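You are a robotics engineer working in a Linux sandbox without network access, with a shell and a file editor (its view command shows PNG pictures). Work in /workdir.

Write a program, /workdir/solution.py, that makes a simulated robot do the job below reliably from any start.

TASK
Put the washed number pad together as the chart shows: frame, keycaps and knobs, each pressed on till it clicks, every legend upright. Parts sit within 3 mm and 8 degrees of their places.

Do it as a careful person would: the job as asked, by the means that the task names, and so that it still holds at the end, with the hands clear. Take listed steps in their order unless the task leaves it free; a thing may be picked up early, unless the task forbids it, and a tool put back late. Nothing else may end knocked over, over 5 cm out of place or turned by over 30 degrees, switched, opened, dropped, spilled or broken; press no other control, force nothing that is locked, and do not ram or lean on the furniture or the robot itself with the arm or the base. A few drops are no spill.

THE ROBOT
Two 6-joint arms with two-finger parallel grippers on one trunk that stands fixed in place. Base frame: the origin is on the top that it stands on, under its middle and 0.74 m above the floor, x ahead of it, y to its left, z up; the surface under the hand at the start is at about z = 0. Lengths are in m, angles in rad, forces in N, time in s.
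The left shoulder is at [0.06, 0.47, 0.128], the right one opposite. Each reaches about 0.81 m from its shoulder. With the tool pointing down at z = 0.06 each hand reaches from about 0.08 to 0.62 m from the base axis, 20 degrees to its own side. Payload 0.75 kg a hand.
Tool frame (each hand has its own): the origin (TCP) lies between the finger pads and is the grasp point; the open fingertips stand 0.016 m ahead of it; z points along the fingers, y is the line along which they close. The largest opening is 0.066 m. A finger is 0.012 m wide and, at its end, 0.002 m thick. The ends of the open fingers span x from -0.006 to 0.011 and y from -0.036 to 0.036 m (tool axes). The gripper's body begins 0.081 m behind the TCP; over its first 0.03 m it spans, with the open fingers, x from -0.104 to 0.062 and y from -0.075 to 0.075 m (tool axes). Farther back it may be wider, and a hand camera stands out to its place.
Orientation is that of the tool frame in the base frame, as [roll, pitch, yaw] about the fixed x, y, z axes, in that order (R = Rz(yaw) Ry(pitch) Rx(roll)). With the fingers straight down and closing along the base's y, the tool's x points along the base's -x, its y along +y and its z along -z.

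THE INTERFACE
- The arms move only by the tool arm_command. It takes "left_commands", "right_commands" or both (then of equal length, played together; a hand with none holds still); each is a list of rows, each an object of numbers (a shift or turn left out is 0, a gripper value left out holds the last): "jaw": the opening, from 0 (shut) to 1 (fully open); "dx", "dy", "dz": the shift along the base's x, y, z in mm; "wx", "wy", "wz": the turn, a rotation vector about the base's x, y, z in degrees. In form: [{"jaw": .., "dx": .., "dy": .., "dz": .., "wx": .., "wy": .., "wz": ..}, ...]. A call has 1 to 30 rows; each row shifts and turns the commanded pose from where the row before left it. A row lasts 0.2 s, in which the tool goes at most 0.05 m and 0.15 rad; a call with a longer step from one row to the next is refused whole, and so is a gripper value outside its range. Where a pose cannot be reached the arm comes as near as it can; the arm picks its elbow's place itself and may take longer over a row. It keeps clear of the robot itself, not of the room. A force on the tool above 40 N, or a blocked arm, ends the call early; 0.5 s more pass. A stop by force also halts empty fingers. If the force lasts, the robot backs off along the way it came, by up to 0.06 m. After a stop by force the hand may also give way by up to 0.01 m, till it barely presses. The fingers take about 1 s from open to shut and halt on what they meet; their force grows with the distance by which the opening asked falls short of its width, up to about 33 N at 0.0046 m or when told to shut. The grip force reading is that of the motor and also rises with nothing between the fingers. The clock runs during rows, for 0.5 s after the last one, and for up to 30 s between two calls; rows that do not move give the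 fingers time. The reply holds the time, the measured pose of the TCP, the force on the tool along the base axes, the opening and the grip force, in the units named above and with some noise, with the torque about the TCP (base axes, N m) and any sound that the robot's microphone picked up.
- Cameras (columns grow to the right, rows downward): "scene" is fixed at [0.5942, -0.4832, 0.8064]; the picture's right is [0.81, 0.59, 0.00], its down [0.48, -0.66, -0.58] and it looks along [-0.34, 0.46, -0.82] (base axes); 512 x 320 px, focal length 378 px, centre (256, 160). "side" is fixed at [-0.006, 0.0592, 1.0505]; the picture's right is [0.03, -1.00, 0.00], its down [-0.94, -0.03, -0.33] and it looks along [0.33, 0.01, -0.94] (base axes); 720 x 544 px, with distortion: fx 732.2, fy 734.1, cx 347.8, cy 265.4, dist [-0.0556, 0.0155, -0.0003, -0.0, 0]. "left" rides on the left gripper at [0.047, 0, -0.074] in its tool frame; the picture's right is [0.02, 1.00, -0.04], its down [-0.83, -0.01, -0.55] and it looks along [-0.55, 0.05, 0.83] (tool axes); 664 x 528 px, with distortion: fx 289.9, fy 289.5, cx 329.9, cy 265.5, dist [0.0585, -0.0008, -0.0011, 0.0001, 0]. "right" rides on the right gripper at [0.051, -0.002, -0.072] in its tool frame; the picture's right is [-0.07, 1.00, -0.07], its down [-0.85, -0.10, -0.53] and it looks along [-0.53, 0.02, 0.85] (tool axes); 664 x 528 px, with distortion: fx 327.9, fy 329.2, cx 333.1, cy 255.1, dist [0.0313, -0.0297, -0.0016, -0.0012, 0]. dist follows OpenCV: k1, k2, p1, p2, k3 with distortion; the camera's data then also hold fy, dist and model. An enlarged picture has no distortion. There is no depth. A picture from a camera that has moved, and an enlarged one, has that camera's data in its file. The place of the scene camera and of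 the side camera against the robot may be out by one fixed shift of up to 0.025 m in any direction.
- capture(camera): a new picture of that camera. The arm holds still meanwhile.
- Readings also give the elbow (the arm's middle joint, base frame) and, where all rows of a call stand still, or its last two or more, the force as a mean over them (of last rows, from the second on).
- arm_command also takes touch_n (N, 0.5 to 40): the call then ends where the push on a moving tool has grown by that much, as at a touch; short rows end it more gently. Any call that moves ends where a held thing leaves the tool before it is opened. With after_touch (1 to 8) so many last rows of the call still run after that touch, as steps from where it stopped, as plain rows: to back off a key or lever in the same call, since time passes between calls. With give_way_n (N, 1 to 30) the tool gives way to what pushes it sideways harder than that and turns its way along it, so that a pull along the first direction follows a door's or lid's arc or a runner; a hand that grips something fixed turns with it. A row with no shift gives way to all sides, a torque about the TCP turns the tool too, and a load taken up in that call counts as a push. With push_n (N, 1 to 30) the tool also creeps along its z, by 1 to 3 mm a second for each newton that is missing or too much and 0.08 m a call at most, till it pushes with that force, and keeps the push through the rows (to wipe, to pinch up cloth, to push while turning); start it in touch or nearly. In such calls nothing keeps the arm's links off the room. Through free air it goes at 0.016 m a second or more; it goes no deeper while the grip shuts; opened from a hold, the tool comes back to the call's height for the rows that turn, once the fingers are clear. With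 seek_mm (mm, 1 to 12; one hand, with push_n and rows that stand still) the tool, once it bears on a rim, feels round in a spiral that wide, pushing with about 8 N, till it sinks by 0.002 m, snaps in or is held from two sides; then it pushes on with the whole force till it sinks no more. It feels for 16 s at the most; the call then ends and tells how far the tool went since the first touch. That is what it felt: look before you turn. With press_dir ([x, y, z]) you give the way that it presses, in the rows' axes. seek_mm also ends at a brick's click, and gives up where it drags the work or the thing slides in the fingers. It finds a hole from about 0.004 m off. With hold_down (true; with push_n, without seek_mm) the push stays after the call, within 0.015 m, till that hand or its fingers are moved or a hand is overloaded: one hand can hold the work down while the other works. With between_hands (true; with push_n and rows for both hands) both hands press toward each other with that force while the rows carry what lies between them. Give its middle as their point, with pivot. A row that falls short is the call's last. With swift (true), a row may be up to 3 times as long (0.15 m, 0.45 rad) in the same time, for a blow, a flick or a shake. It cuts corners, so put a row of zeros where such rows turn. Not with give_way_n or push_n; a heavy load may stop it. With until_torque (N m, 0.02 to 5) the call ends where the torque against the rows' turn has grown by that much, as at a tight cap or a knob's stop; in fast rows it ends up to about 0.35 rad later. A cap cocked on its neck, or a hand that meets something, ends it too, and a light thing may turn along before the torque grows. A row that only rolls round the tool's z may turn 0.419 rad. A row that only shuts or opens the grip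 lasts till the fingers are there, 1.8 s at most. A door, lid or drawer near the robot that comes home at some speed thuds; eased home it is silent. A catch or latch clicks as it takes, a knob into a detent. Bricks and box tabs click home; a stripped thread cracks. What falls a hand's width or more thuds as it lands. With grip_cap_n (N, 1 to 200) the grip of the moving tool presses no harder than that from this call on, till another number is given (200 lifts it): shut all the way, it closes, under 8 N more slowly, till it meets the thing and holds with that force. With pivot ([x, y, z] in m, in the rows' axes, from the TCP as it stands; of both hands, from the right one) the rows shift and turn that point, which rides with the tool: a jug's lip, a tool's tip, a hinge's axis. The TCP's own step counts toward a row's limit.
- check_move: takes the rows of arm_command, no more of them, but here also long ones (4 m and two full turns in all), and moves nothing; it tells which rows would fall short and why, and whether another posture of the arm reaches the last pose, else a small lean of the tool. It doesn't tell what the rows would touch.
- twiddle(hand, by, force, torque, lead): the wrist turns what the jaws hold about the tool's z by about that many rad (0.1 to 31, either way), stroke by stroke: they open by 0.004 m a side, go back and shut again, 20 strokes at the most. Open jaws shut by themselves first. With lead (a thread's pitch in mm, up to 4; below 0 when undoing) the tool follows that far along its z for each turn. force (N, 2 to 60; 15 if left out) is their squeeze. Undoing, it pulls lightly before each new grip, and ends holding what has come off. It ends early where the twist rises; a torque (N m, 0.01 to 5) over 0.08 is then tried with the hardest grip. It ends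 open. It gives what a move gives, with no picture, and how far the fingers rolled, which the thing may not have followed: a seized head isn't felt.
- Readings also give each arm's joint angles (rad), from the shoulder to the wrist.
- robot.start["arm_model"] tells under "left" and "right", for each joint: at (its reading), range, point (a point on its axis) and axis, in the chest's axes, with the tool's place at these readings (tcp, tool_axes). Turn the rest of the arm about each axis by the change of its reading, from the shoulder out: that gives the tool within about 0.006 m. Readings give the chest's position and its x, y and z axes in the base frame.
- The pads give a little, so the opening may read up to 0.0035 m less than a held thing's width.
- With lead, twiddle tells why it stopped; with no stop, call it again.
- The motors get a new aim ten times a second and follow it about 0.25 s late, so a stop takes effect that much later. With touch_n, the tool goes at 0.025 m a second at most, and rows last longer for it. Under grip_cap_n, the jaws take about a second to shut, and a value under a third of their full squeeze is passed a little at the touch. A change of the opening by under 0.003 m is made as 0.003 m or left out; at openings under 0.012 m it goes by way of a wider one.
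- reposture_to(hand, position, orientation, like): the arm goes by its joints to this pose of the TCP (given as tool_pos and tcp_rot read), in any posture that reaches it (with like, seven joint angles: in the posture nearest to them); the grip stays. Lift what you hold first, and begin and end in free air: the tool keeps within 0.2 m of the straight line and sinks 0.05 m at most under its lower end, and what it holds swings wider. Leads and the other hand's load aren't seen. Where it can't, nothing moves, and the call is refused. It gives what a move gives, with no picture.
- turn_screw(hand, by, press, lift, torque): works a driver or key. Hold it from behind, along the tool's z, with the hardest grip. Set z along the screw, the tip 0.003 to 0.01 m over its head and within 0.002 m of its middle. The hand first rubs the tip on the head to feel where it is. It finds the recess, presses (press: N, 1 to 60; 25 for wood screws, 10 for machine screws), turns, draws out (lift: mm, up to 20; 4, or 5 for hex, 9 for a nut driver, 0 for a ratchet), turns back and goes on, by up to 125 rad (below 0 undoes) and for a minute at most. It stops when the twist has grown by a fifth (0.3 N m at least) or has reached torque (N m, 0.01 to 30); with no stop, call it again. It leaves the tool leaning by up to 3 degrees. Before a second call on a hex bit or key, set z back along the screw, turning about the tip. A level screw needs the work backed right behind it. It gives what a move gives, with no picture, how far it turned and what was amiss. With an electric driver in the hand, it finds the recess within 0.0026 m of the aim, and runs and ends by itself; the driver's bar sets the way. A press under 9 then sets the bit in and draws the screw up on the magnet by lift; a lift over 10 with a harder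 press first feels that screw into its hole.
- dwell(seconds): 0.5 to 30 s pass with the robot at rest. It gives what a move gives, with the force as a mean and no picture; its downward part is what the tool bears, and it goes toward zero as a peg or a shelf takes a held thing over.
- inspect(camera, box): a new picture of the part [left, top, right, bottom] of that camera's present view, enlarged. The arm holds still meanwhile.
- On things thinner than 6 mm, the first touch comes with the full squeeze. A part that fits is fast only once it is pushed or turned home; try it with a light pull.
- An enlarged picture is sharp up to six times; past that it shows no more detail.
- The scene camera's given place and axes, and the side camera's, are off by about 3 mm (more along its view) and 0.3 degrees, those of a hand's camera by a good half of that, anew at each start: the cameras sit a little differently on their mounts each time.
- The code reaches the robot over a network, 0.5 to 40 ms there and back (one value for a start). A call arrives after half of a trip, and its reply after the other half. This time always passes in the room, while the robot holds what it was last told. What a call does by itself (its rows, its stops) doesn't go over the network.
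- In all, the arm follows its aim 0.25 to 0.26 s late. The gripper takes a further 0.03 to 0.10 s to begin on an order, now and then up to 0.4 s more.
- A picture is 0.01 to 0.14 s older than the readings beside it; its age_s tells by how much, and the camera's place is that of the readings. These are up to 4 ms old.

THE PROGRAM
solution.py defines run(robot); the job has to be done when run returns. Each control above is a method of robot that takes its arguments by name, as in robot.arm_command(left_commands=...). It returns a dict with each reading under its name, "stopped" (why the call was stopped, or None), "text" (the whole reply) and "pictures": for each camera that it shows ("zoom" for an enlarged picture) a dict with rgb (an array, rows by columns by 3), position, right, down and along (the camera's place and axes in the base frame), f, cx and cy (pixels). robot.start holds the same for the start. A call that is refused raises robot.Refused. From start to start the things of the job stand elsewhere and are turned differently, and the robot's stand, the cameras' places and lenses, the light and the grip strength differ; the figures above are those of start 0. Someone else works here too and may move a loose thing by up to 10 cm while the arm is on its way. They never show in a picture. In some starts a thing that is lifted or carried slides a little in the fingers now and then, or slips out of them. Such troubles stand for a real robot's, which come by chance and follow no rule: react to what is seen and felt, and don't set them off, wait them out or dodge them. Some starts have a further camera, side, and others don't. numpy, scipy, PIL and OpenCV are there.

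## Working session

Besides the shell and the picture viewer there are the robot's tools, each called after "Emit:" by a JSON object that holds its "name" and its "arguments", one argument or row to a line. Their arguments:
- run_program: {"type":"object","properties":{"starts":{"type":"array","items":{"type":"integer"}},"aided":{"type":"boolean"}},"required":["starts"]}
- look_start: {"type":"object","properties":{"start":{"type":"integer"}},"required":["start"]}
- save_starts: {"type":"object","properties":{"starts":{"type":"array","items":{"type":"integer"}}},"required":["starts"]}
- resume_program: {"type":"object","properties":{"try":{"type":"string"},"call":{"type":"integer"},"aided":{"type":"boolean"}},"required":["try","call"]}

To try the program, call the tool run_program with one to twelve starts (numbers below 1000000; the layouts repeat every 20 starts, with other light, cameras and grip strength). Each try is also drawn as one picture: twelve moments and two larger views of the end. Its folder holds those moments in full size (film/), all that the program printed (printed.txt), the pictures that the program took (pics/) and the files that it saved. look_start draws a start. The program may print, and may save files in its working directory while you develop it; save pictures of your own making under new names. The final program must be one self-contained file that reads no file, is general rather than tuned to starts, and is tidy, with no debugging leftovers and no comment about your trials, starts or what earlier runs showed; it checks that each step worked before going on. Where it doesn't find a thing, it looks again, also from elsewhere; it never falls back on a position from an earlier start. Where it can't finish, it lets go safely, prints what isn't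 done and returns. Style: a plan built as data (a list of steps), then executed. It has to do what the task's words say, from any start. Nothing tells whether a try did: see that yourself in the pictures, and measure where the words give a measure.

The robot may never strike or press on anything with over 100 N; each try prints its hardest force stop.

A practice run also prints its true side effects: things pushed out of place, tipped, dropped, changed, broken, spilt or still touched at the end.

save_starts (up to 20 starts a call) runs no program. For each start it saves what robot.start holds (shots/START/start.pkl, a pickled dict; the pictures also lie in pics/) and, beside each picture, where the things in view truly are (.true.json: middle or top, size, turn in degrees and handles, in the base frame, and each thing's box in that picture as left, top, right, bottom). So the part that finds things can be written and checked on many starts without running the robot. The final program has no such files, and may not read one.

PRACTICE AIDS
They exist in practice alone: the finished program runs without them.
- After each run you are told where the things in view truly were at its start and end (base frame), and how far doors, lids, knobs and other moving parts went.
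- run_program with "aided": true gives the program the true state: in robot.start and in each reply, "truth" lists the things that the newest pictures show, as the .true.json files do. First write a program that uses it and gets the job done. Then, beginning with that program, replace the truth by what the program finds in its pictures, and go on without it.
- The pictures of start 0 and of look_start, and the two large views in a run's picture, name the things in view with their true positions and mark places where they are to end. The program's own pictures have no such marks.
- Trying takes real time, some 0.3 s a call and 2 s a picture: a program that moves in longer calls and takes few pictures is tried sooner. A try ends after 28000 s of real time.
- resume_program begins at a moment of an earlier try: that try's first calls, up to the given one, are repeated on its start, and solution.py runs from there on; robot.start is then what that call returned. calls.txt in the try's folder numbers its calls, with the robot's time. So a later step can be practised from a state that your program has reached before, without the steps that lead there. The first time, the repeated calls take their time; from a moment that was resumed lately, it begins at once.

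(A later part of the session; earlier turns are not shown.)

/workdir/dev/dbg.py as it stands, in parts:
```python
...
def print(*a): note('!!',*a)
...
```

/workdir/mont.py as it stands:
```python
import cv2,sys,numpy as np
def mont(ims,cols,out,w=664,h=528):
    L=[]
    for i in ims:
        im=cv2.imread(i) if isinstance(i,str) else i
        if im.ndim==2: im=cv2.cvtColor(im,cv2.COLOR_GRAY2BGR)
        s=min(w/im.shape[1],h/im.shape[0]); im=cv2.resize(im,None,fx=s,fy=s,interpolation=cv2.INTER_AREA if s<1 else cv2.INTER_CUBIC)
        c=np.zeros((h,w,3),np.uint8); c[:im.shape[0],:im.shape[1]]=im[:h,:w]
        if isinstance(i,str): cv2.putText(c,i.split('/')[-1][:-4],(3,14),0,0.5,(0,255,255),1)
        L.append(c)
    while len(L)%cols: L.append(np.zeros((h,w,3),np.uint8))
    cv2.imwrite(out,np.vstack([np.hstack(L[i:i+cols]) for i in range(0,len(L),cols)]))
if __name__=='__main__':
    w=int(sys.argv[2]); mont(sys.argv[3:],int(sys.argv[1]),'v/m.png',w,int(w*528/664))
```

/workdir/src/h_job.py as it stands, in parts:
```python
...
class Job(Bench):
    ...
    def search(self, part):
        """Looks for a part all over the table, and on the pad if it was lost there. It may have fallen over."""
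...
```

```bash
cd /workdir; cat src/h_job.py
```

```text
# ---------------------------------------------------------------- the job

class Grip:
    """A way to hold a part: `tool` is the tool's pose in the part's frame."""

    def __init__(self, part, arm, point, yaw, width, lean=0.0, roll=0.0):
        self.part, self.arm, self.width, self.lean, self.roll = part, arm, width, lean, roll
        self.rise = abs(np.sin(lean)) * part.lean_rise
        self.tool = hold(point + self.rise * UP, yaw, lean, roll)
        self.take_cost = self.seat_cost = np.inf
        self.seat_turn, self.taken_at = 0.0, part.pose

    def height(self):
        """How high on the part the fingers end."""
        return act(self.tool, TIP)[2] - self.rise

    def aside(self, T):
        """How far the held part is to the side of where it would be with the tool at T."""
        return norm(self.arm.miss(T, inv(self.tool)[:3, 3])[:2])

    def fingers(self, T, spare):
        half = self.width / 2 + spare
        return act(T @ self.tool, [TIP + [x, y, 0] for y in (-half, half) for x in (-6 * MM, 6 * MM)])


class Job(Bench):
    LEANS = np.array([0, 10, -10, 18, -18, 26, -26, 35, -35, 45, -45]) * DEG
    ROLL = 5 * DEG
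    TRIES = 8

    def __init__(self, robot):
        super().__init__(robot)
        self.random, self.held = np.random.default_rng(0), None

    # -------- choosing how to hold a part

    def strain(self, arm, T):
        """How awkward it is to work at T; infinite where it can't be done."""
        q = arm.ik(T)
        if not (arm.reaches(q) and arm.reaches(arm.ik(hover(T)), 0.8)):
            return np.inf
        furniture, body, _ = self.room.clearances(arm, q)
        if min(furniture, act(T, BODY)[:, 2].min() - self.room.table) < 6 * MM or body < -15 * MM:
            return np.inf
        return max(0, 0.03 - furniture) / 0.008 + max(0, 0.03 - body) / 0.012 + max(0, 0.6 - q[2]) * 4

    def effort(self, grip, at):
        """How awkward a grip is with the part standing on the table at that pose."""
        T = at @ grip.tool
        if self.room.from_pad(act(T, BODY)).min() < 0:
            return np.inf
        crowded = self.room_round(grip.fingers(at, 7 * MM), grip.part) < 2.5 * MM
        return self.strain(grip.arm, T) + 3 * crowded + 2 * (self.room.from_pad(act(T, HAND)).min() < 0)

    def can_reach(self, arm, T, spare=0.0):
        """Near its own body, the robot has the last word."""
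        if self.room.clearances(arm, arm.ik(T))[1] > 0.04:
            return True
        self.use(arm)
        nearer = shift(*-spare * unit(arm.from_body(T))) @ T
        return self.room.route(arm, hover(T), then=[nearer, shift(z=-4 * MM) @ nearer]) is not None

    def grips(self, part, skews=(0,)):
        """All ways to hold a part. Where a finger goes between two caps, the hand rolls away from the other one."""
        grips = []
        for point, yaw, width, cost in part.grips():
            tips = Grip(part, None, point, yaw, width).fingers(part.seat(self.room.pad, part.rests), 4 * MM)
            tight = [int(part.name in KEYS and self.room_round(tip, part, KEYS) < 0) for tip in tips.reshape(2, 2, 3)]
            for arm, lean, skew in itertools.product(self.arms, self.LEANS, skews):
                grips.append(Grip(part, arm, point, yaw + skew * DEG, width, lean, (tight[1] - tight[0]) * self.ROLL))
                self.rate(grips[-1], skew, cost + 1.2 * sum(tight) ** 3)
        return grips

    def rate(self, grip, skew, cost):
        """Notes how awkward a grip is where the part stands, and at its seat."""
        part, arm, pad = grip.part, grip.arm, self.room.pad
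        grip.take_cost = self.effort(grip, part.pose) + abs(grip.lean) / (25 * DEG) + abs(skew) / 15
        for turn in () if skew else part.turns:
            T = part.seat(pad, part.rests) @ pose(rz(turn)) @ grip.tool
            in_view = act(inv(pad) @ T, [0.035, 0, 0.016]) - [0, 0.012, 0]
            total = self.strain(arm, T) + cost + abs(grip.lean) / (10 * DEG) + norm(in_view[:2]) / 0.06
            if total < grip.seat_cost:
                grip.seat_cost, grip.seat_turn = total, turn

    def seat_tool(self, part, grip, z):
        return part.seat(self.room.pad, z) @ pose(rz(grip.seat_turn)) @ grip.tool

    def choose(self, part):
        """The grip to take a part with, and the pose to lay it down at first, if it can't go straight to its seat."""
        def first(grips, cost, *places):
            ranked = sorted((grip for grip in grips if cost(grip) < np.inf), key=lambda g: cost(g) + self.doubt(part))
            return next((grip for spare in (8 * MM, 0) for grip in ranked[:40]
                         if all(self.can_reach(grip.arm, place(grip), spare) for place in places)), None)

        def takes(grip):
            return part.pose @ grip.tool

        def seats(grip):
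            return self.seat_tool(part, grip, part.home)

        grips = self.grips(part)
        direct = first(grips, lambda grip: grip.take_cost + grip.seat_cost, takes, seats)
        best = min(grip.take_cost for grip in grips) + min(grip.seat_cost for grip in grips)
        if direct and direct.take_cost + direct.seat_cost < best + 3:
            return direct, None
        taking = (first(grips, lambda grip: grip.take_cost, takes)
                  or first(self.grips(part, (15, -15, 30, -30, 45)), lambda grip: grip.take_cost, takes))
        spot = self.free_spot(part, taking, sorted(grips, key=lambda grip: grip.seat_cost)[:4]) if taking else None
        if spot is not None:
            return taking, spot
        if direct:
            return direct, None
        raise Trouble(f"no arm can bring {part.name} to its place")

    def doubt(self, part):
        """A random cost that grows with each failure, so that a retry goes about it differently."""
        return self.random.uniform(0, 0.7 * part.failures)

    def free_spot(self, part, grip, next_grips=()):
        """A clear pose on the table where this grip can leave the part and one of the next grips can take it."""
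        room, found = self.room, []
        others = np.vstack([act(other.pose, other.corners()) for other in self.loose()
                            if other is not part and other.pose is not None] + [room.pad[:3, 3], *self.unknown])
        for x, y, yaw in np.ndindex(17, 29, 12):
            T = pose(rz(yaw * 30 * DEG), [0.1 + 0.02 * x, 0.02 * y - 0.28, room.table])
            outline = np.vstack([act(T, part.corners()), grip.fingers(T, 0.01)])
            free = min(part.distance(T, others).min(), room.from_pad(outline).min() - 0.005,
                       room.from_chart(outline).min() - 0.02, room.from_robot(grip.arm, outline).min() - 0.02)
            if free > 6 * MM:
                stretch = max(norm((act(T @ g.tool, TIP) - g.arm.shoulder)[:2]) for g in (grip, *next_grips[:1]))
                found.append((max(0, 0.03 - free) / 0.008 + max(0, stretch - 0.5) / 0.03
                              + norm(T[:3, 3] - part.pose[:3, 3]) / 0.3, T))
        best = (np.inf, None)
        for cost, T in sorted(found, key=lambda item: item[0])[:1200]:
            if cost < best[0]:
                cost += self.effort(grip, T)
                cost += min([self.effort(g, T) + g.seat_cost - next_grips[0].seat_cost for g in next_grips], default=0)
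                best = min(best, (cost, T), key=lambda item: item[0])
        return best[1]

    # -------- handling a part

    def see(self, arm, part, radius, turn, held=False):
        """Measures a part near where it should be. Tells whether it was there."""
        view = arm.look(act(part.pose, ring(part.radius() + radius, part.height / 2)), SQUEEZE * held)
        T = part.measure(view, part.pose, radius, turn, 1 - UP if held else UP / 2)
        part.pose = part.pose if T is None else T
        return T is not None

    def see_in_hand(self, part, grip):
        arm = grip.arm
        expected = part.pose = arm.tool() @ inv(grip.tool)
        if arm.gap() < grip.width / 3 or not self.see(arm, part, 6 * MM, 8, True):
            raise Trouble(f"{part.name} isn't in the hand as it should be")
        grip.tool = inv(part.pose) @ arm.tool()
        if abs(yaw_of(inv(expected) @ part.pose)) > 45 * DEG:
            raise Trouble(f"{part.name} is turned otherwise than it seemed")

    def take(self, part, grip):
        arm, expected = grip.arm, part.pose
        self.use(arm)
        self.move(arm, hover(expected @ grip.tool), grip.width + 14 * MM)
        if not self.see(arm, part, 12 * MM, 10):
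            if not (self.peer(arm, expected[:3, 3], 0.15 + part.radius()) and self.see(arm, part, 0.04, 15)):
                part.pose = None
            raise Trouble(f"{part.name} isn't where it was")
        if abs(yaw_of(inv(expected) @ part.pose)) > 15 * DEG:
            raise Trouble(f"{part.name} is turned otherwise than it seemed")
        planned, height, T = grip.tool, grip.height(), shift(z=0.3 * MM) @ level(part.pose) @ grip.tool
        arm.line(above(T))
        arm.line(shift(z=MM) @ T)
        deepest = -0.5 * MM if grip.roll else -1.2 * MM  # a finger that is too low wedges between two caps
        highest = (0.7 + min(part.failures, 2)) * MM
        for attempt in range(5):
            if attempt:
                arm.open_to(grip.width + 5 * MM)
                self.held, T = None, level(part.pose) @ planned
            self.close_on(part, grip, T)
            if deepest < (grip.height() - height) / (1 + 0.2 * attempt) < highest:
                break
        arm.withdraw(T)

    def close_on(self, part, grip, T):
        arm = grip.arm
        arm.settle(T, 0.9 * MM, 0.6 * MM, tries=5)
        if arm.miss(T)[2] < -3 * MM:
            raise Trouble(f"the fingers don't get down beside {part.name}")
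        arm.open_to(0)
        if arm.gap() < grip.width / 3:
            raise Trouble(f"the fingers missed {part.name}")
        self.held, grip.tool = grip, inv(level(part.pose)) @ arm.tool()
        self.see_in_hand(part, grip)

    def carry(self, part, grip, T):
        self.move(grip.arm, hover(T), load=[act(inv(grip.tool), part.corners())])

    def let_go(self, grip):
        """Opens just enough and lifts gently. A finger between two caps is rolled clear, and rocked if it sticks."""
        arm, T = grip.arm, grip.arm.tool()
        free_side = np.array([0, -np.sign(grip.roll), 0])
        pivot = TIP + free_side * grip.width / 2

        def swung(rock):
            return T @ pose(rot([-1.4 * grip.roll, rock, 0]), pivot + 0.8 * MM * free_side) @ shift(*-pivot)

        arm.open_to(max(arm.gap() + SQUEEZE + 1.2 * MM, 12.2 * MM))
        self.held = None
        if grip.roll:
            arm.line(swung(0))
        for rock in np.array([0, 6, -6, 8, -8]) * DEG:
            arm.line(shift(z=6 * MM) @ swung(rock))
            if arm.miss(swung(rock))[2] < -3 * MM:
                break
        arm.withdraw(swung(0), grip.width + 18 * MM)

    def lay_down(self, part, grip, spot):
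        self.carry(part, grip, spot @ grip.tool)
        grip.arm.line(shift(z=5 * MM) @ spot @ grip.tool)
        grip.arm.press(spot @ grip.tool, 2)
        self.let_go(grip)
        part.pose = spot
        if not self.see(grip.arm, part, 12 * MM, 45):
            part.pose = None

    def turn_up(self, toppled):
        """Takes a toppled part with the hand leaning one way, and lays it down leaning the other. Returns where.

        Where no arm can lean so, it only moves the part to where one can.
        """
        grips = [Grip(toppled, arm, point, yaw, width, lean) for point, yaw, width, _ in toppled.grips()
                 for arm in self.arms for lean in self.LEANS]
        turning = [grip for grip in grips if grip.tool[0, 2] < -0.5]
        for grip in grips:
            self.rate(grip, 0, 0)
            grip.seat_cost = 0.0
        for grip in sorted(grips, key=lambda grip: grip.take_cost - 5 * (grip in turning) + self.doubt(toppled)):
            if grip.take_cost < np.inf and self.can_reach(grip.arm, toppled.pose @ grip.tool):
                self.take(toppled, grip)
                if grip in turning:
                    grip.tool = toppled.tipped_back(72 * DEG) @ grip.tool
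                spot = self.free_spot(toppled, grip, () if grip in turning else turning)
                if spot is not None:
                    self.lay_down(toppled, grip, spot)
                    return spot
                break
        raise Trouble(f"no arm can turn {toppled.name} upright")

    def line_up(self, part, grip, scatter):
        """Brings the held part right over its seat. Tells whether the pad was where it should be."""
        arm, aside = grip.arm, shift(*self.random.uniform(-scatter, scatter, 2))
        self.carry(part, grip, self.seat_tool(part, grip, 2 * MM))
        for looks_at, *settles_at in [[None], *part.approach]:
            if looks_at:
                arm.line(self.seat_tool(part, grip, looks_at))
                arm.settle(self.seat_tool(part, grip, looks_at), 1.8 * MM, 3 * MM, tries=3)
            self.see_in_hand(part, grip)
            if not self.see_pad(arm, part):
                return False
            for z in settles_at:
                arm.settle(aside @ self.seat_tool(part, grip, z), 0.5 * MM, 1.2 * MM, inv(grip.tool)[:3, 3])
        return True

    def set_on_seat(self, part, grip):
        """Pushes the held part onto its seat. It lets go only after a click, or where the part has sunk onto it.

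        A loose cap is easily dragged off its stem, so one that won't click is first taken afresh a few times.
        """
        arm, snaps, duds = grip.arm, grip.arm.snaps, 0
        for attempt in range(6):
            if not self.line_up(part, grip, 0.2 * MM * attempt):
                arm.withdraw(arm.tool())
                self.search_pad(arm)
                continue
            T, lowest = self.seat_tool(part, grip, part.rests - part.travel), arm.tool()[2, 3]
            if arm.snaps == snaps and grip.aside(T) < 2 * MM:
                lowest = arm.press(T, part.push, part.leeway)
            part.seated = part.fast = arm.snaps > snaps
            sunk = lowest < T[2, 3] + part.leeway and grip.aside(T) < 3 * MM
            if part.fast or (sunk and (part.failures >= self.TRIES / 2 or not part.clicks_in_hand)):
                if part.travel:  # with the key down, an opening finger would jam against the frame or the next cap
                    rise = lowest + (0.8 if part.fast else 0.5) * part.travel - arm.tool()[2, 3]
                    arm.settle(shift(z=rise) @ arm.tool(), 1.2 * MM, 1 * MM, tries=3)
                if part.fast or not part.clicks_in_hand or self.sits_in_hand(part, grip):
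                    self.let_go(grip)
                    return self.look_over(arm, part)
            arm.withdraw(T)
            duds += sunk
            if duds == 2:
                raise Trouble(f"{part.name} doesn't click in this grip")
        raise Trouble(f"{part.name} doesn't go onto its seat")

    def sits_in_hand(self, part, grip):
        self.see_in_hand(part, grip)
        return self.see_pad(grip.arm, part) and self.on_seat(part, 0.9 * MM, 0.7 * MM)

    def look_over(self, arm, part):
        """Checks that a part sits on its seat, the right way round."""
        if not (self.sits(arm, part) or self.look_again(arm, part)):
            if not part.fast:
                part.lost_at = act(self.room.pad, np.r_[part.centre, FRAME_TOP * self.unit])
            part.pose, part.seated, part.fast = None, False, False
            raise Trouble(f"{part.name} isn't on its seat")

    def look_again(self, arm, part):
        self.search_pad(arm)
        return any(self.peer(arm, act(self.room.pad, part.place()), 0.1 + 1.5 * part.radius(), yaw * DEG)
                   and self.sits(arm, part) for yaw in (0, 120))

    def sits(self, arm, part):
        part.pose = self.room.pad @ shift(*part.place())
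        if not self.see_pad(arm, part, 12 * MM):
            return False
        part.pose = self.room.pad @ shift(*part.place())
        seen = self.see(arm, part, 6 * MM, 10)
        part.seated = seen and self.on_seat(part, 1.6 * MM, part.leeway + 0.5 * MM)
        return part.seated

    def on_seat(self, part, sideways, height):
        off = inv(part.seat(self.room.pad, part.rests)) @ part.pose
        upright = len(part.turns) > 1 or abs(yaw_of(off)) < 8 * DEG
        return upright and norm(off[:2, 3]) < sideways and off[2, 3] < height

    def press_on(self, part):
        """Presses on a seated part with the fingertips, harder and harder. Tells whether it clicked."""
        def tool(z):
            return part.seat(self.room.pad, z) @ on_part

        options = []
        for arm in self.arms:
            for point, yaw, gap, cost in part.presses():
                for lean in self.LEANS:
                    on_part = hold(point - rz(yaw) @ rot([0, lean, 0]) @ [np.sign(lean) * 6 * MM, 0, 0], yaw, lean)
                    turn = norm(arm.ik(tool(part.rests)) - arm.joints())
                    total = cost + self.strain(arm, tool(part.home)) + abs(lean) / (10 * DEG) + turn / 3
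                    options += [(total + self.doubt(part), arm, on_part, gap)] if total < np.inf else []
        for _, arm, on_part, gap in sorted(options, key=lambda option: option[0]):
            if self.can_reach(arm, tool(part.home - part.travel)):
                break
        else:
            raise Trouble(f"no arm can press on {part.name}")
        self.use(arm)
        self.move(arm, hover(tool(part.rests)), gap)
        if not self.see_pad(arm):
            self.search_pad(arm)
            raise Trouble("the pad wasn't where it should be")
        snaps = arm.snaps
        arm.line(tool(part.rests + 5 * MM))
        arm.settle(tool(part.rests + 3 * MM), 1.2 * MM, 2 * MM, tries=4)
        arm.press(tool(part.rests - part.travel), 34, part.leeway + 2 * MM)
        arm.withdraw(tool(part.home), max(gap, 40 * MM))
        part.fast |= arm.snaps > snaps
        self.look_over(arm, part)
        return arm.snaps > snaps

    def mend(self, arm):
        """A pop tells that a part has come loose: presses on those nearest to it till one clicks again."""
        place = arm.pops.pop()
        suspects = sorted(self.seated(), key=lambda part: part.distance(part.pose, place))[:5]
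        for part in suspects:
            self.look_over(arm, part)
        for part in suspects:
            if self.press_on(part):
                return

    def recover(self):
        """Lays down what is still held, and gets the hands into free air."""
        grip = self.held
        if grip and grip.part.fast:
            self.let_go(grip)
        for arm in set(self.arms) - self.parked:
            if not arm.pinned or act(arm.tool(), TIP)[2] < self.room.table + 0.05:
                arm.withdraw(arm.tool())
        if self.held and grip.arm.gap() < grip.width / 3:
            self.held, grip.part.pose, grip.part.lost_at = None, None, act(grip.arm.tool(), TIP)
        elif self.held:
            spot = self.free_spot(grip.part, grip)
            self.lay_down(grip.part, grip, grip.taken_at if spot is None else spot)

    def search(self, part):
        """Looks for a part all over the table, and on the pad if it was lost there. It may have fallen over."""
        for aside in (0.24, 0.15):
            self.take_stock(self.overview(aside))
            places = self.unknown + ([part.lost_at] if self.room.from_pad(part.lost_at) < 0 else [])
            guesses = [shift(*place) for place in sorted(places, key=lambda place: norm(place - part.lost_at))[:8]]
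            for _ in range(7):
                toppled = part.pose is None and self.examine(part, guesses)
                if not toppled:
                    break
                guesses = [self.turn_up(toppled)]
            if part.pose is not None:
                return
        if not self.look_again(self.nearest(self.room.pad[:3, 3]), part):
            part.pose, part.failures = None, part.failures + 3
            raise Trouble(f"{part.name} isn't to be seen")

    # -------- the steps

    def advance(self, part):
        """Does the next thing that a part needs, by the state that it was last seen in."""
        if part.pose is None:
            self.search(part)
        elif part.seated:
            if not self.press_on(part):
                raise Trouble(f"{part.name} didn't click")
        else:
            grip, spot = self.choose(part)
            self.take(part, grip)
            if spot is None:
                self.set_on_seat(part, grip)
            else:
                self.lay_down(part, grip, spot)

    def mount(self, name):
        part, upset = self.parts[name], False
        for _ in range(2 * self.TRIES):
            try:
                if upset:
                    self.recover()
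                upset = False
                for arm in self.arms:
                    while arm.pops:
                        self.mend(arm)
                if part.fast or part.failures >= self.TRIES:
                    return
                self.advance(part)
            except SETBACKS as setback:
                print(setback)
                part.failures, upset = part.failures + 1, True

    def check(self, names):
        """Looks at these parts once more from above, and tries again with any that isn't fast in its place."""
        arm = self.nearest(self.room.pad[:3, 3])
        self.search_pad(arm)
        for part in (self.parts[name] for name in names):
            if part.fast and not (self.sits(arm, part) or self.look_again(arm, part)):
                part.pose, part.fast = None, False
        for name in names:
            self.parts[name].failures = 0
            self.mount(name)

    def require(self, name):
        if not self.parts[name].fast:
            raise Trouble(f"the rest can't go on before the {name}")

    def carry_out(self, step, *arguments):
        """Does a step of the plan; after a setback, once more."""
        try:
            getattr(self, step)(*arguments)
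        except SETBACKS:
            self.recover()
            getattr(self, step)(*arguments)

    def finish(self):
        """Leaves the hands empty and clear, and tells what isn't done."""
        for _ in range(3):
            try:
                self.recover()
                for arm in self.arms:
                    self.park(arm)
                break
            except SETBACKS as setback:
                print(setback)
        undone = [name for name in ("frame", *KEYS, *SHAFTS) if name not in self.parts or not self.parts[name].fast]
        print("Not done: " + ", ".join(undone) if undone else "The number pad is together.")
```

```bash
cd /workdir; ls -lt dev | head -20; ls -lt /tmp/*.py 2>/dev/null | head; cat mk.sh; ls runs | tail -30; ls runs/039_start84 | head -20; ls runs/039_start84/pics | wc -l; df -h /workdir | tail -1
```

```text
total 30080
-rw-r--r-- 1 agent agent    93433 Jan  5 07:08 final_v10.py
-rw-r--r-- 1 agent agent      192 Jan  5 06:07 x42.py
-rw-r--r-- 1 agent agent     1252 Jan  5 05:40 x41.py
-rw-r--r-- 1 agent agent    11929 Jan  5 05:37 state_034_start64_1363.py
-rw-r--r-- 1 agent agent     5771 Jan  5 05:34 dbg.py
drwxr-xr-x 2 agent agent     4096 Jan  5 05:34 src_v9
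-rw-r--r-- 1 agent agent      693 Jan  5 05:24 d7.py
-rw-r--r-- 1 agent agent     1176 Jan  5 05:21 x40.py
-rw-r--r-- 1 agent agent     2156 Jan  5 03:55 e_.py
-rw-r--r-- 1 agent agent     1844 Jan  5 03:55 s10.py
-rw-r--r-- 1 agent agent       83 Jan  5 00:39 x14.py
drwxr-xr-x 2 agent agent     4096 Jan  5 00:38 src_v8
-rw-r--r-- 1 agent agent      714 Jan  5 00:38 w3.py
-rw-r--r-- 1 agent agent     1664 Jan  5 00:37 w2.py
-rw-r--r-- 1 agent agent     1305 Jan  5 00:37 w1.py
drwxr-xr-x 2 agent agent     4096 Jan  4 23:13 src_v7
-rw-r--r-- 1 agent agent      329 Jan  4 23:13 c9.py
-rw-r--r-- 1 agent agent      163 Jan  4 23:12 q.sh
-rw-r--r-- 1 agent agent      809 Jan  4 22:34 chart.py
-rw-r--r-- 1 agent agent  1159 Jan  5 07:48 /tmp/a.py
-rw-r--r-- 1 agent agent   810 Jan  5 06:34 /tmp/e.py
-rw-r--r-- 1 agent agent 92239 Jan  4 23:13 /tmp/s.py
-rw-r--r-- 1 agent agent  5823 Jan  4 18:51 /tmp/e1.py
#!/bin/bash
# mk.sh extra files...
cd /workdir; cat src/[a-y]*_*.py "$@" dev/dbg.py > solution.py; python3 -m py_compile solution.py
034_start83
034_start85
034_start97
035_start0
036_start0
037_start40
037_start46
037_start57
037_start59
037_start64
037_start66
038_start64
039_start58
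039_start60
039_start67
039_start68
039_start69
039_start70
039_start71
039_start84
040_start72
040_start73
040_start75
040_start76
040_start78
040_start79
040_start80
040_start81
040_start82
040_start86
calls.txt
film
film.png
log.pkl
notes.txt
pics
printed.txt
solution.py
642
/dev/vda        252G   20G   63G  24% /
```

```bash
cd /workdir; cat src/b_hand.py; grep -n "def look" -A 45 src/d_arm.py; cat dev/dbg.py 2>/dev/null | head -120
```

```text
# ---------------------------------------------------------------- the hand

WIDE = 66 * MM
TIP = np.array([2.5, 0, 16]) * MM
SQUEEZE = 2.3 * MM
HAND = np.vstack([np.linspace(a, b, 4) * [1, side, 1] * MM for side in (1, -1) for a, b in (
    ((-6, 18, 16), (-25, 60, -66)), ((11, 18, 16), (28, 60, -66)), ((-28, 77, -69), (30, 77, -69)),
    ((-28, 77, -81), (-104, 32, -81)), ((30, 77, -69), (66, 22, -62)), ((-104, 0, -81), (-104, 32, -125)),
    ((-28, 77, -110), (-45, 45, -200)), ((62, 45, -110), (45, 45, -200)))])
BODY = HAND[HAND[:, 2] < -30 * MM]


def fingertips(gap):
    """The edges of the fingertips that the hand's camera sees against the room, in the tool frame."""
    near, far, outer = np.array([[9.3, -0.15, 16], [-1.1, -0.15, 16], [9.3, 1.45, 16]]) * MM + [0, gap / 2, 0]
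    back = np.array([[-2.7, 0.85, -12], [2.7, 4.5, -12]]) * MM
    shape = Shape()
    for side in ([1, 1, 1], [1, -1, 1]):
        shape.add(np.array([near, far, near, outer]) * side,
                  np.array([far, far + back[0], outer, outer + back[1]]) * side, -UP, -UP)
    return shape


def finger_hulls(gap):
    points = np.array([[10, -0.7, 16], [-1.8, -0.7, 16], [10, 2, 16], [22, 21, -34], [27, 60, -45],
                       [-23, 3, -69], [0, 60, -69]]) * MM + [0, gap / 2, 0]
    return points, points * [1, -1, 1]


def hold(point, yaw, lean=0.0, roll=0.0):
    """The tool pose with the fingertips at a point, pointing down, leaning about the line along which they close."""
    return pose(rz(yaw) @ rot([roll, 0, 0]) @ rot([0, np.pi + lean, 0]), point) @ shift(*-TIP)


def above(T):
    return shift(z=14 * MM) @ T


def hover(T):
    return shift(z=18 * MM) @ T @ shift(z=-12 * MM)


266:    def look(self, points, squeeze=0.0):
267-        """A picture enlarged round these points. `squeeze` is how far the pads give; None leaves the fingers in."""
268-        size = np.array(self.optics["rgb"].shape[1::-1])
269-        X = act(inv(self.tool() @ self.lens), points)
270-        px = X[:, :2] / np.maximum(X[:, 2:], 0.01) * self.optics["f"] + [self.optics["cx"], self.optics["cy"]]
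271-        px = np.clip(px / size, 0, [1, 0.6])
272-        share = np.clip(np.ptp(px, axis=0).max(), 1 / 6, 1)
273-        corner = np.clip((px.max(0) + px.min(0) - share) / 2, 0, 1 - share)
274-        return self.picture(corner, share, None if squeeze is None else self.gap() + squeeze)
275-
276:    def look_round(self):
277-        """Three pictures side by side, of all that shows in front of the fingers."""
278-        return [self.picture((left, 0), 0.37, self.gap()) for left in (0, 0.315, 0.63)]
279-
280-    def find_fingertips(self):
281-        """Corrects the camera's place on the hand by where it sees the open fingertips."""
282-        tool, shape = self.tool(), fingertips(self.gap())
283-        tips = [act(tool, [4 * MM, side * self.gap() / 2, 16 * MM]) for side in (-1, 1)]
284-        views = [self.look([tip + 4 * MM * UP], None) for tip in tips]
285-        rays = [unit(view.rays(view.project(tip) + hunt(view, shape, [tool], 5 * MM, 0.15 * MM)[0][1]))
286-                for view, tip in zip(views, tips)]
287-        across = [np.eye(3) - np.outer(ray, ray) for ray in rays]
288-        way = np.linalg.solve(sum(across), sum(A @ (views[0].pose[:3, 3] - tip) for A, tip in zip(across, tips)))
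289-        seen, share = fit(views, shape, shift(*way) @ tool, np.array([0.01] * 3 + [0.002] * 3), (10, 5, 3, 2))
290-        way = act(inv(tool) @ seen, TIP) - TIP
291-        if share < 0.5 or norm(way) > 10 * MM:
292-            return False
293-        self.lens = shift(*-way) @ self.lens
294-        return True
295-
296-
# ---- development layer
import zlib, pickle, time, traceback
class Spy:
    def __init__(s,robot):
        s._r=robot; s.start=robot.start; s.Refused=robot.Refused; s.log=[]; s.n=0; s.truth=robot.start.get('truth'); s.tag=None; s.f=open('notes.txt','w')
    def __getattr__(s,name):
        def call(**k):
            r=getattr(s._r,name)(**k); s.n+=1
            if r.get('truth'): s.truth=r['truth']
            extra=[l for l in r['text'].split('\n') if not l.startswith(('t:','left_','right_','chest','taken','stops so far','head pan')) and 'joints allow' not in l and 'times;' not in l]
            if (extra or r['stopped']) and not (name=='check_move' and 'short' not in r['text']): note('  ',name,r['stopped'],extra)
            s.log.append(dict(n=s.n,name=name,tag=s.tag,args=k,read={a:b for a,b in r.items() if a not in('pictures','truth')},pic={c:{a:b for a,b in p.items() if a!='rgb'} for c,p in r.get('pictures',{}).items()}))
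            return r
        return call
    def thing(s,name): return [t for t in s.truth if t['name'].startswith(name)][0]
def fmt(a):
    if isinstance(a,np.ndarray): return '['+' '.join('%.1f'%v for v in a.ravel())+']'
    return '%.2f'%a if isinstance(a,(float,np.floating)) else str(a)
def note(*a): SPY.f.write('[%d] '%SPY.n+' '.join(map(fmt,a))+'\n'); SPY.f.flush()
def six(T): return np.r_[T[:3,3]/MM,rotvec(T[:3,:3])/DEG]
_look=Arm.picture
def look(self,*a,**k):
    v=_look(self,*a,**k); v.entry=SPY.log[-1]; v.entry.update(pose=v.pose.copy(),tool=self.tool(),q=self.joints()-self.offsets,lens=self.lens.copy(),arm=self.name,gap=self.gap(),fits=[]); return v
Arm.picture=look
_fit=fit
def fit(views,shape,T,*a,**k):
    T,share=_fit(views,shape,T,*a,**k)
    for v in views: v.entry['fits'].append((dict(vars(shape)),T,share)); v.entry['clear']=zlib.compress(v.clear.tobytes()); v.entry['pose']=v.pose.copy()
    return T,share
_settle=Arm.settle
def settle(self,T,*a,**k):
    n=SPY.n; p=k.get('point',TIP); b=self.miss(T,p); _settle(self,T,*a,**k); note('    settle',b/MM,'->',self.miss(T,p)/MM,rotvec(T[:3,:3]@self.tool()[:3,:3].T)/DEG,SPY.n-n)
Arm.settle=settle
_run=run
def run(robot):
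    global SPY
    SPY=Spy(robot); t0=time.time()
    try: _run(SPY)
    except Exception: note(traceback.format_exc()); print(traceback.format_exc()[-600:])
    note('real',time.time()-t0,'cpu',time.process_time())
    dump()
_ls=least_squares
def least_squares(*a,**k):
    r=_ls(*a,**k); note('cal',r.x[:12]/DEG,r.x[12:15]/MM,r.x[15]/DEG,r.x[16]*100,'n',(len(r.fun)-12)//6,'rms',r.fun[12:].reshape(-1,6).std(0)); return r
LAST=[0]
_locate=locate
def locate(view,shape,T,*a,**k):
    P,s=_locate(view,shape,T,*a,**k)
    LAST[0]=s
    if SPY.tag is None and s<.8: note('   loc',len(shape.ends),s,six(inv(T)@P))
    return P,s
_print=print
def print(*a): note('!!',*a)
def wrapm(cls,name,pre=None,post=None):
    f=getattr(cls,name)
    def g(self,*a,**k):
        if pre: pre(self,*a)
        r=f(self,*a,**k)
        if post: post(self,r,*a)
        return r
    setattr(cls,name,g)
def _job(s,*a):
    global JOB; JOB=s; s.cur=None
wrapm(Job,'survey',_job)
def dump(): pickle.dump(dict(log=SPY.log,start={k:v for k,v in SPY.start.items() if k!='pictures'}),open('log.pkl','wb'))
def _mount(s,n): SPY.tag=n; s.cur=s.parts[n]; note('=====',n,'t',time.process_time())
wrapm(Job,'mount',_mount)
def _stock0(s,V):
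    s._tag=SPY.tag; SPY.tag='quiet'
    for v in V: v.entry.update(pose=v.pose.copy(),tag='tile' if s._tag is None else 'tile%d'%SPY.n,tint=v.arm.table_tint,unit=s.unit,table=s.room.table,room=dict(vars(s.room)))
def _stock1(s,r,V):
    SPY.tag=s._tag; note('stock missing',[p.name for p in s.loose() if p.pose is None],'s',s.unit/MM,'unknown',*[p[:2]/MM for p in s.unknown])
    for v in V: v.entry['fits']=[]
wrapm(Job,'take_stock',_stock0,_stock1)
wrapm(Job,'choose',None,lambda s,r,p:note('choose',r[0].arm.name,'at',p.pose[:3,3]/MM,'pt',act(r[0].tool,TIP)/MM,'lean %d'%(r[0].lean/DEG),'cost',r[0].take_cost,r[0].seat_cost,None if r[1] is None else r[1][:2,3]/MM))
def rel(arm): return six(inv(JOB.cur.seat(JOB.room.pad,0)@pose(rz(JOB.held.seat_turn)))@arm.tool()@inv(JOB.held.tool))
def force(arm): return rz(-arm.joints()[0])@arm.read('wrist_force')
wrapm(Arm,'bear',None,lambda s,r,T,f,*a:note('    bear',f,rz(-s.joints()[0])@-s.miss(T)/MM,'F',force(s)))
wrapm(Arm,'press',None,lambda s,r,T,f,*a:note('    pressed',rz(-s.joints()[0])@-s.miss(T)/MM,'F',force(s),'drift',s.drift/DEG))
wrapm(Arm,'open_to',None,lambda s,r,g:note('    gap',g/MM,s.gap()/MM))
wrapm(Job,'on_seat',None,lambda s,r,p,*a:note('  on_seat',r,six(inv(p.seat(s.room.pad,0))@p.pose)*np.r_[[MM/s.unit]*3,1,1,1]))
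def _see0(s,arm,p,*a): s._was=p.pose
wrapm(Job,'see',_see0,lambda s,r,arm,p,*a:note('   see',r,six(inv(s._was)@p.pose),'share',LAST[0]))
def _pad0(s,*a): s._was=s.room.pad
wrapm(Job,'see_pad',_pad0,lambda s,r,*a:note('   pad',r,six(inv(s._was)@s.room.pad),'share',LAST[0]))
wrapm(Job,'see_in_hand',None,lambda s,r,p,g:note('   held',act(g.tool,TIP)/MM,'roll',g.tool[2,1]/DEG))
def _lg(s,g):
    if isinstance(s.cur,Cap) and s.cur.fast:
        try: s.see_in_hand(s.cur,g)
        except Trouble: pass
wrapm(Job,'let_go',_lg)
_find=Toppled.find
def find(s,v,T,*a):
    r=_find(s,v,T,*a); note('    find',r[0],six(inv(T)@r[1]),'h',s.height/MM); v.entry.update(what=s.name,place=T[:3,3],unit=s.unit); return r
Toppled.find=find
wrapm(Job,'examine',None,lambda s,r,p,T:note('examine',r and r.height/MM,p.pose is not None))
wrapm(Job,'take',lambda s,p,g:isinstance(p,Toppled) and note('take',g.arm.name,g.tool[0,2],g.take_cost))
def _chk(s,n): SPY.tag='check'; note('===== check t',time.process_time())
wrapm(Job,'check',_chk)
wrapm(Job,'finish',None,lambda s,r:_print('not fast',[p.name for p in s.parts.values() if not p.fast]))
```

```bash
cd /workdir; cat /tmp/a.py; ls dev/*.py | xargs -n1 basename | tr '\n' ' '; echo; cat dev/show.py; grep -l -i knob dev/*.py | tr '\n' ' '; awk '/===== left knob/,/===== check/' runs/039_start84/notes.txt | head -70
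```

```text
import sys; sys.path.insert(0,'/workdir/dev')
from t import *
def V(n):
    f=glob.glob(f'/workdir/runs/040_start76/pics/{n}_*.png')[0]; p=json.load(open(f[:-3]+'json')); p['file']=f; return mkview(p)
u=0.94*MM
parts=[Frame(u),*(Cap(k,u) for k in KEYS),Knob('left knob',u)]
for p in parts: p.fast=True
k=Knob('right knob',u); ims=[]
pad0=pose(rz(-96*DEG),[0.251,-0.021,0.013])@shift(y=-0.0113)
for a,b in ((1414,1415),(1417,1418)):
    v=V(b); pad,s=locate(v,pad_shape(u,parts),pad0,fan(8,4),0.025,0.08,0.05)
    for _ in range(3): pad,s=fit([v],pad_shape(u,parts),pad,4*doubts(.06),(8,5,3,2))
    print('pad',six(pad),s,'cam in seat frame',act(inv(k.seat(pad,0)),v.pose[:3,3])/u)
    w=V(a)
    c=w.on_plane(np.array([332,275.]),w.pose[2,3]-0.082)
    for dz in (-4,-2,0,2,4):
        T=pose(pad[:3,:3],c-[0,0,14.1*u-dz*MM]); P=k.measure(w,T,6*MM,8,1-UP)
        print('  guess z %.1f'%((inv(k.seat(pad,0))@T)[2,3]/u),(inv(k.seat(pad,0))@P)[:3,3]/u,locate(w,k.shape,T,[0],.006,.04,.001)[1])
        if dz in(-4,4): ims.append(draw(w,[(k.shape,P)],1.6))
cv2.imwrite('/workdir/v/m.png',cv2.resize(np.hstack(ims),None,fx=.7,fy=.7,interpolation=cv2.INTER_AREA))
a1.py a2.py a3.py a4.py an.py b1.py b10.py b11.py b12.py b2.py b3.py b4.py b5.py b6.py b7.py b8.py b9.py base0.py c1.py c2.py c3.py c4.py c5.py c6.py c7.py c8.py c9.py chart.py d1.py d2.py d3.py d4.py d5.py d6.py d7.py dbg.py e1.py e2.py e3.py e4.py e_.py ed.py ends.py f1.py f2.py f3.py f4.py f5.py f6.py f7.py f8.py final_v10.py g1.py g2.py g3.py h1.py h10.py h11.py h12.py h13.py h2.py h3.py h4.py h5.py h6.py h7.py h8.py h9.py k1.py resume.py s1.py s10.py s2.py s3.py s4.py s5.py s6.py s7.py s8.py s9.py show.py shows.py snap.py state_018_start27_179.py state_018_start32_539.py state_023_start20_335.py state_025_start37_376.py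 state_034_start64_1363.py t.py w1.py w2.py w3.py x1.py x10.py x11.py x12.py x13.py x14.py x2.py x3.py x4.py x40.py x41.py x42.py x5.py x6.py x7.py x8.py x9.py x_common.py 
from t import *
# show.py RUN COLS WIDTH n n n ...  (n with suffix r = raw)
D=load(sys.argv[1]); E={e['n']:e for e in D['log']}; L=[]
for a in sys.argv[4:]:
    n=int(a.rstrip('r'))
    while 'p' not in E[n]: n-=1
    e=E[n]; v=mkview(e['p'],e.get('pose')); items=[]
    if e.get('fits') and not a.endswith('r'):
        v.clear=np.frombuffer(zlib.decompress(e['clear']),np.uint8).reshape(v.clear.shape); last={}
        for d,T,sh in e['fits']:
            S=Shape(); S.__dict__.update(d); k=len(S.ends)
            if k not in last or sh>last[k][2]-.05: last[k]=(S,T,sh)
        items=[x[:2] for x in last.values()]
    im=draw(v,items,min(2.2,230/np.percentile(v.rgb,98))); cv2.putText(im,str(n),(5,28),0,1,(0,255,255),2); L.append(im)
w=int(sys.argv[3]); mont(L,int(sys.argv[2]),'/workdir/v/m.png',w,int(w*528/664))
dev/c7.py dev/f4.py dev/f5.py dev/f7.py dev/final_v10.py dev/k1.py dev/resume.py dev/s10.py dev/s7.py dev/s8.py dev/s9.py dev/x13.py dev/x42.py dev/x7.py [1112] ===== left knob t 189.74
[1115] choose left at [403.0 277.0 -4.0] pt [0.0 0.0 4.7] lean 0 cost 0.00 0.85 None
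[1118]    see True [-1.7 -4.1 0.3 0.0 0.0 0.0] share 0.76
[1125]     settle [-0.3 -0.0 -1.0] -> [0.7 -0.7 -0.4] [-0.4 -0.7 -0.1] 5
[1126]     gap 0.00 15.40
[1127]    see True [-0.3 1.0 0.2 0.0 0.0 0.0] share 0.80
[1127]    held [0.5 0.3 5.5] roll 0.70
[1128]     gap 21.62 21.50
[1130]     settle [-0.4 -0.4 -0.7] -> [0.3 -0.7 -0.2] [-0.5 -0.8 0.2] 2
[1131]     gap 0.00 15.40
[1132]    see True [-0.3 0.7 0.0 0.0 0.0 0.0] share 0.81
[1132]    held [0.1 0.0 4.9] roll 0.82
[1138]    see True [-0.1 -0.0 0.1 0.0 0.0 0.0] share 0.81
[1138]    held [0.1 0.1 4.7] roll 0.82
[1139]    pad True [-0.3 0.8 1.3 0.0 -0.0 -0.1] share 0.77
[1145]     settle [0.0 2.0 -2.7] -> [0.2 -0.3 -1.5] [-0.1 -0.1 0.9] 4
[1146]    see True [-0.0 -0.0 0.0 0.0 0.0 0.0] share 0.78
[1146]    held [0.1 0.1 4.7] roll 0.82
[1147]    pad True [-0.2 0.1 -0.1 0.1 0.1 -0.1] share 0.79
[1151]     settle [0.2 -0.4 -4.3] -> [0.0 0.1 -0.0] [0.2 0.1 0.8] 4
[1157]     settle [0.0 0.1 -2.8] -> [-0.2 0.3 1.0] [-0.1 -0.1 0.7] 6
[1161]     bear 4 [-0.1 -0.7 -1.1] F [7.7 -0.1 12.3]
[1163]     pressed [-0.3 -0.7 -1.0] F [10.7 0.5 3.6] drift [0.1 0.4 -0.2 -0.2 0.1 -0.1]
[1165]     gap 18.90 18.40
[1172]    pad True [0.1 -0.1 -0.2 -0.1 0.0 0.1] share 0.82
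[1173]    see True [0.2 0.3 -0.8 0.0 0.0 0.0] share 0.77
[1173]   on_seat True [0.3 0.3 10.1 0.0 0.0 0.0]
[1178]    pad True [0.1 -0.4 -0.3 -0.4 -0.2 -0.0] share 0.80
[1182]     settle [-0.5 1.0 -5.5] -> [-0.1 -0.8 1.7] [0.0 -0.1 0.2] 2
[1186]     bear 4 [0.8 0.3 -0.6] F [1.8 0.9 10.9]
[1188]    arm_command None ['heard: snap']
[1188]     bear 9 [0.4 0.3 -1.4] F [15.5 -0.0 17.0]
[1190]     pressed [0.5 0.3 -1.4] F [25.4 0.6 6.3] drift [0.0 -0.0 0.3 0.0 -0.2 0.1]
[1195]    pad True [-0.2 0.5 0.2 0.3 0.2 0.0] share 0.82
[1196]    see True [0.3 0.2 0.6 0.0 0.0 0.0] share 0.77
[1196]   on_seat True [0.3 0.2 8.9 0.0 0.0 0.0]
[1196] ===== right knob t 198.73
[1197] choose left at [276.2 295.0 -4.0] pt [0.0 0.0 4.7] lean 0 cost 0.00 2.61 None
[1201]    see True [-1.0 -3.2 -0.0 0.0 0.0 0.0] share 0.78
[1205]     settle [-1.4 1.5 -2.2] -> [-0.5 0.2 -0.6] [-0.4 0.0 0.4] 2
[1206]     gap 0.00 15.40
[1207]    see True [0.6 -0.5 0.5 0.0 0.0 0.0] share 0.80
[1207]    held [0.1 0.1 5.5] roll -0.18
[1208]     gap 21.62 21.50
[1210]     settle [0.6 -0.7 -0.8] -> [0.6 0.3 0.2] [-0.2 0.0 0.5] 2
[1211]     gap 0.00 15.40
[1212]    see True [-0.6 0.6 -0.0 0.0 0.0 0.0] share 0.79
[1212]    held [-0.4 -0.6 5.0] roll -0.30
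[1218]    see True [0.0 -0.0 -0.0 0.0 0.0 0.0] share 0.77
[1218]    held [-0.4 -0.6 5.0] roll -0.30
[1219]    pad True [0.4 -0.9 -0.2 -0.1 -0.2 -0.1] share 0.92
[1221]     settle [-0.3 -0.4 2.6] -> [-0.3 -0.4 2.6] [-0.3 -0.1 -0.1] 0
[1222]    see True [0.0 0.0 0.0 0.0 0.0 0.0] share 0.79
[1222]    held [-0.4 -0.6 5.0] roll -0.30
[1223]    pad True [-1.1 0.1 1.1 0.1 0.2 -0.0] share 0.88
[1225]     settle [-0.1 -1.4 0.9] -> [-0.1 -0.4 -0.8] [-1.1 -0.2 -0.1] 2
[1235]     settle [-0.1 -0.4 -3.6] -> [0.5 -0.3 -0.6] [-1.1 -0.1 -0.1] 10
[1239]     bear 4 [-0.2 -0.5 -1.7] F [1.0 1.4 10.6]
[1241]     pressed [-0.1 -0.5 -1.4] F [-10.9 -0.3 -1.3] drift [-0.0 0.1 -0.2 0.0 0.0 0.1]
[1243]     gap 18.90 18.40
[1250]    pad True [0.5 -0.2 -1.5 -0.1 -0.1 0.0] share 0.89
[1251]    see True [0.4 -0.2 0.1 0.0 0.0 0.0] share 0.71
[1251]   on_seat True [0.4 -0.2 11.0 0.0 0.0 0.0]
[1256]    pad True [-0.2 -0.1 -0.5 0.1 0.1 0.0] share 0.87
[1260]     settle [-1.1 0.4 -3.1] -> [-0.4 0.7 0.8] [-0.1 0.0 0.1] 2
[1264]     bear 4 [1.6 -0.8 -0.3] F [8.5 0.2 12.3]
[1266]    arm_command None ['heard: snap']
[1266]     bear 9 [0.9 -1.1 -1.2] F [15.0 0.6 17.0]
[1268]     pressed [1.0 -1.2 -1.2] F [18.4 -0.8 2.6] drift [-0.0 -0.0 0.1 -0.1 -0.1 -0.2]
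[1273]    pad True [0.0 0.1 0.2 0.1 0.0 -0.0] share 0.89
```

```bash
cd /workdir; cat > dev/k2.py <<'E'
import glob,re,numpy as np
Z=[];out=[];N=0
for f in sorted(glob.glob('/workdir/runs/0[23][0-9]_*/notes.txt')):
    if f.split('/')[3]<'026': continue
    cur=None
    for l in open(f):
        if '=====' in l:
            cur='knob' in l
        elif cur and 'choose' in l: N+=1; ch=l
        elif cur and '  see ' in l:
            v=[float(x) for x in re.search(r'\] +see \w+ \[(.*?)\]',l).group(1).split()]
            Z.append(v[2])
            if abs(v[2])>3 or 'False' in l: out.append((f.split('/')[3],l.strip(),re.search(r'lean \S+',ch).group(0)))
print(N,len(Z),np.percentile(np.abs(Z),[50,90,99]))
for o in out: print(*o)
E
python3 dev/k2.py; sed -n '1385,1425p' runs/040_start76/calls.txt | cut -c1-90; cat dev/t.py
```

```text
1385 1531.8 s arm_command
1386 1531.8 s inspect
1387 1531.9 s inspect
1388 1531.9 s inspect
1389 1532.0 s check_move
1390 1533.9 s arm_command
1391 1533.9 s inspect
1392 1533.9 s inspect
1393 1534.0 s inspect
1394 1534.0 s check_move
1395 1535.7 s arm_command
1396 1535.8 s inspect
1397 1535.8 s inspect
1398 1535.8 s inspect
1399 1535.9 s check_move
1400 1537.6 s arm_command
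1401 1537.6 s inspect
1402 1537.7 s inspect
1403 1537.7 s inspect
1404 1537.7 s check_move
1405 1540.3 s arm_command
1406 1540.3 s inspect
1407 1540.3 s inspect
1408 1540.3 s inspect
1409 1540.4 s check_move
1410 1542.3 s arm_command
1411 1542.3 s inspect
1412 1542.4 s inspect
1413 1542.4 s inspect
1414 1542.5 s check_move
1415 1545.6 s arm_command
1416 1545.7 s check_move
1417 1548.0 s arm_command
1418 1548.0 s inspect
1419 1548.1 s inspect
1420 1548.1 s inspect
1421 1548.1 s check_move
1422 1550.1 s arm_command
1423 1550.1 s inspect
1424 1550.1 s inspect
1425 1550.2 s inspect
import zlib,sys,glob,pickle,time,json,os
sys.path.insert(0,'/workdir')
from mont import mont
for f in sorted(glob.glob('/workdir/src/[a-y]*_*.py')): exec(compile(open(f).read(),f,'exec'))
np.set_printoptions(precision=3,suppress=True,linewidth=200)
def load(run):
    run=glob.glob(f'/workdir/runs/{run}')[0]
    D=pickle.load(open(f'{run}/log.pkl','rb'))
    fs=sorted([f for f in glob.glob(f'{run}/pics/*.png') if '/000_' not in f],key=lambda f:int(f.split('/')[-1].split('_')[0])); it=iter(fs[max(0,len(fs)-sum(len(e['pic']) for e in D['log'])):])
    for e in D['log']:
        for c,p in e['pic'].items():
            p['file']=next(it,None); e['p']=p
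    return D
def campose(p): return pose(Rotation.from_matrix(np.array([p['right'],p['down'],p['along']]).T).as_matrix(),p['position'])
def mkview(p,C=None): return View(dict(p,rgb=cv2.imread(p['file'])[:,:,::-1]),campose(p) if C is None else C)
def draw(view,items,gain=1.3):
    im=np.clip(view.rgb[:,:,::-1]*gain,0,255).astype(np.uint8).copy(); im[view.clear==0]=im[view.clear==0]//2+np.array([40,0,40],np.uint8)
    for shape,T in items:
        for a,b in view.project(act(T,view.pieces(shape,T,18))): cv2.line(im,tuple((a*16).astype(int)),tuple((b*16).astype(int)),(0,255,255),1,cv2.LINE_AA,4)
    return im
def measure(data,fn,p,free,reaches=(5,3,2,2),tilt=0.05):
    """data: list of [views,T]; bundle-adjusts shape parameters (mm)."""
    p=dict(p)
    for reach in reaches:
        S=fn(**p); dS=[(fn(**dict(p,**{k:p[k]+1e-3})).ends-S.ends)/1e-3 for k in free]; H=np.eye(len(free))*1e-2; g=np.zeros(len(free)); allr=[]
        for d in data:
            d[1],sh=fit(d[0],S,d[1],np.array([.005,.005,.005,tilt,tilt,.1]),(reach,)); T=d[1]; Js=[];rs=[];ws=[]
            for v in d[0]:
                cut=v.pieces(S,T,18)
                if not len(cut): continue
                P=cut.mean(1); A=S.ends[:,0]; Dd=S.ends[:,1]-A
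                u=np.clip(((P[:,None]-A)*Dd).sum(2)/(Dd**2).sum(1),0,1); i=norm(A+u[...,None]*Dd-P[:,None]).argmin(1); u=u[np.arange(len(P)),i][:,None]
                at,n,st=v.edges_near(v.project(act(T,cut)),reach); f=lambda T,P:((v.project(act(T,P))-at)*n).sum(1); r=f(T,P)
                Js.append(np.array([(f(nudged(T,e),P)-r)/1e-6 for e in np.eye(6)*1e-6]+[(f(T,P+1e-2*(q[i,0]*(1-u)+q[i,1]*u))-r)/1e-2 for q in dS]).T); rs.append(r); ws.append(np.minimum(st/.4,1)**2/(1+(r/(.4*reach))**2))
            if not Js: continue
            J=np.vstack(Js); r=np.concatenate(rs); w=np.concatenate(ws); A=J.T*w@J; b=J.T*w@r; A[:6,:6]+=np.diag(1/np.array([.05,.05,.05,tilt,tilt,.1])**2)
            X=np.linalg.solve(A[:6,:6],A[:6,6:]); H+=A[6:,6:]-A[6:,:6]@X; g+=b[6:]-X.T@b[:6]; allr.append(r)
        for k,x in zip(free,-np.linalg.solve(H,g)): p[k]+=x
    print({k:round(float(p[k]),2) for k in free},np.median(abs(np.concatenate(allr))).round(2))
    return p
def eview(e):
    v=mkview(e['p'],e.get('pose'))
    if 'clear' in e: v.clear=np.frombuffer(zlib.decompress(e['clear']),np.uint8).reshape(v.clear.shape).copy()
    return v
def six(T): return np.r_[T[:3,3]/MM,rotvec(T[:3,:3])/DEG]
def unit_of(D): return [e['unit'] for e in D['log'] if 'unit' in e][0]Traceback (most recent call last):
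  File "/workdir/dev/k2.py", line 13, in <module>
    if abs(v[2])>3 or 'False' in l: out.append((f.split('/')[3],l.strip(),re.search(r'lean \S+',ch).group(0)))
                                                                                                ^^
NameError: name 'ch' is not defined. Did you mean: 'chr'?
```

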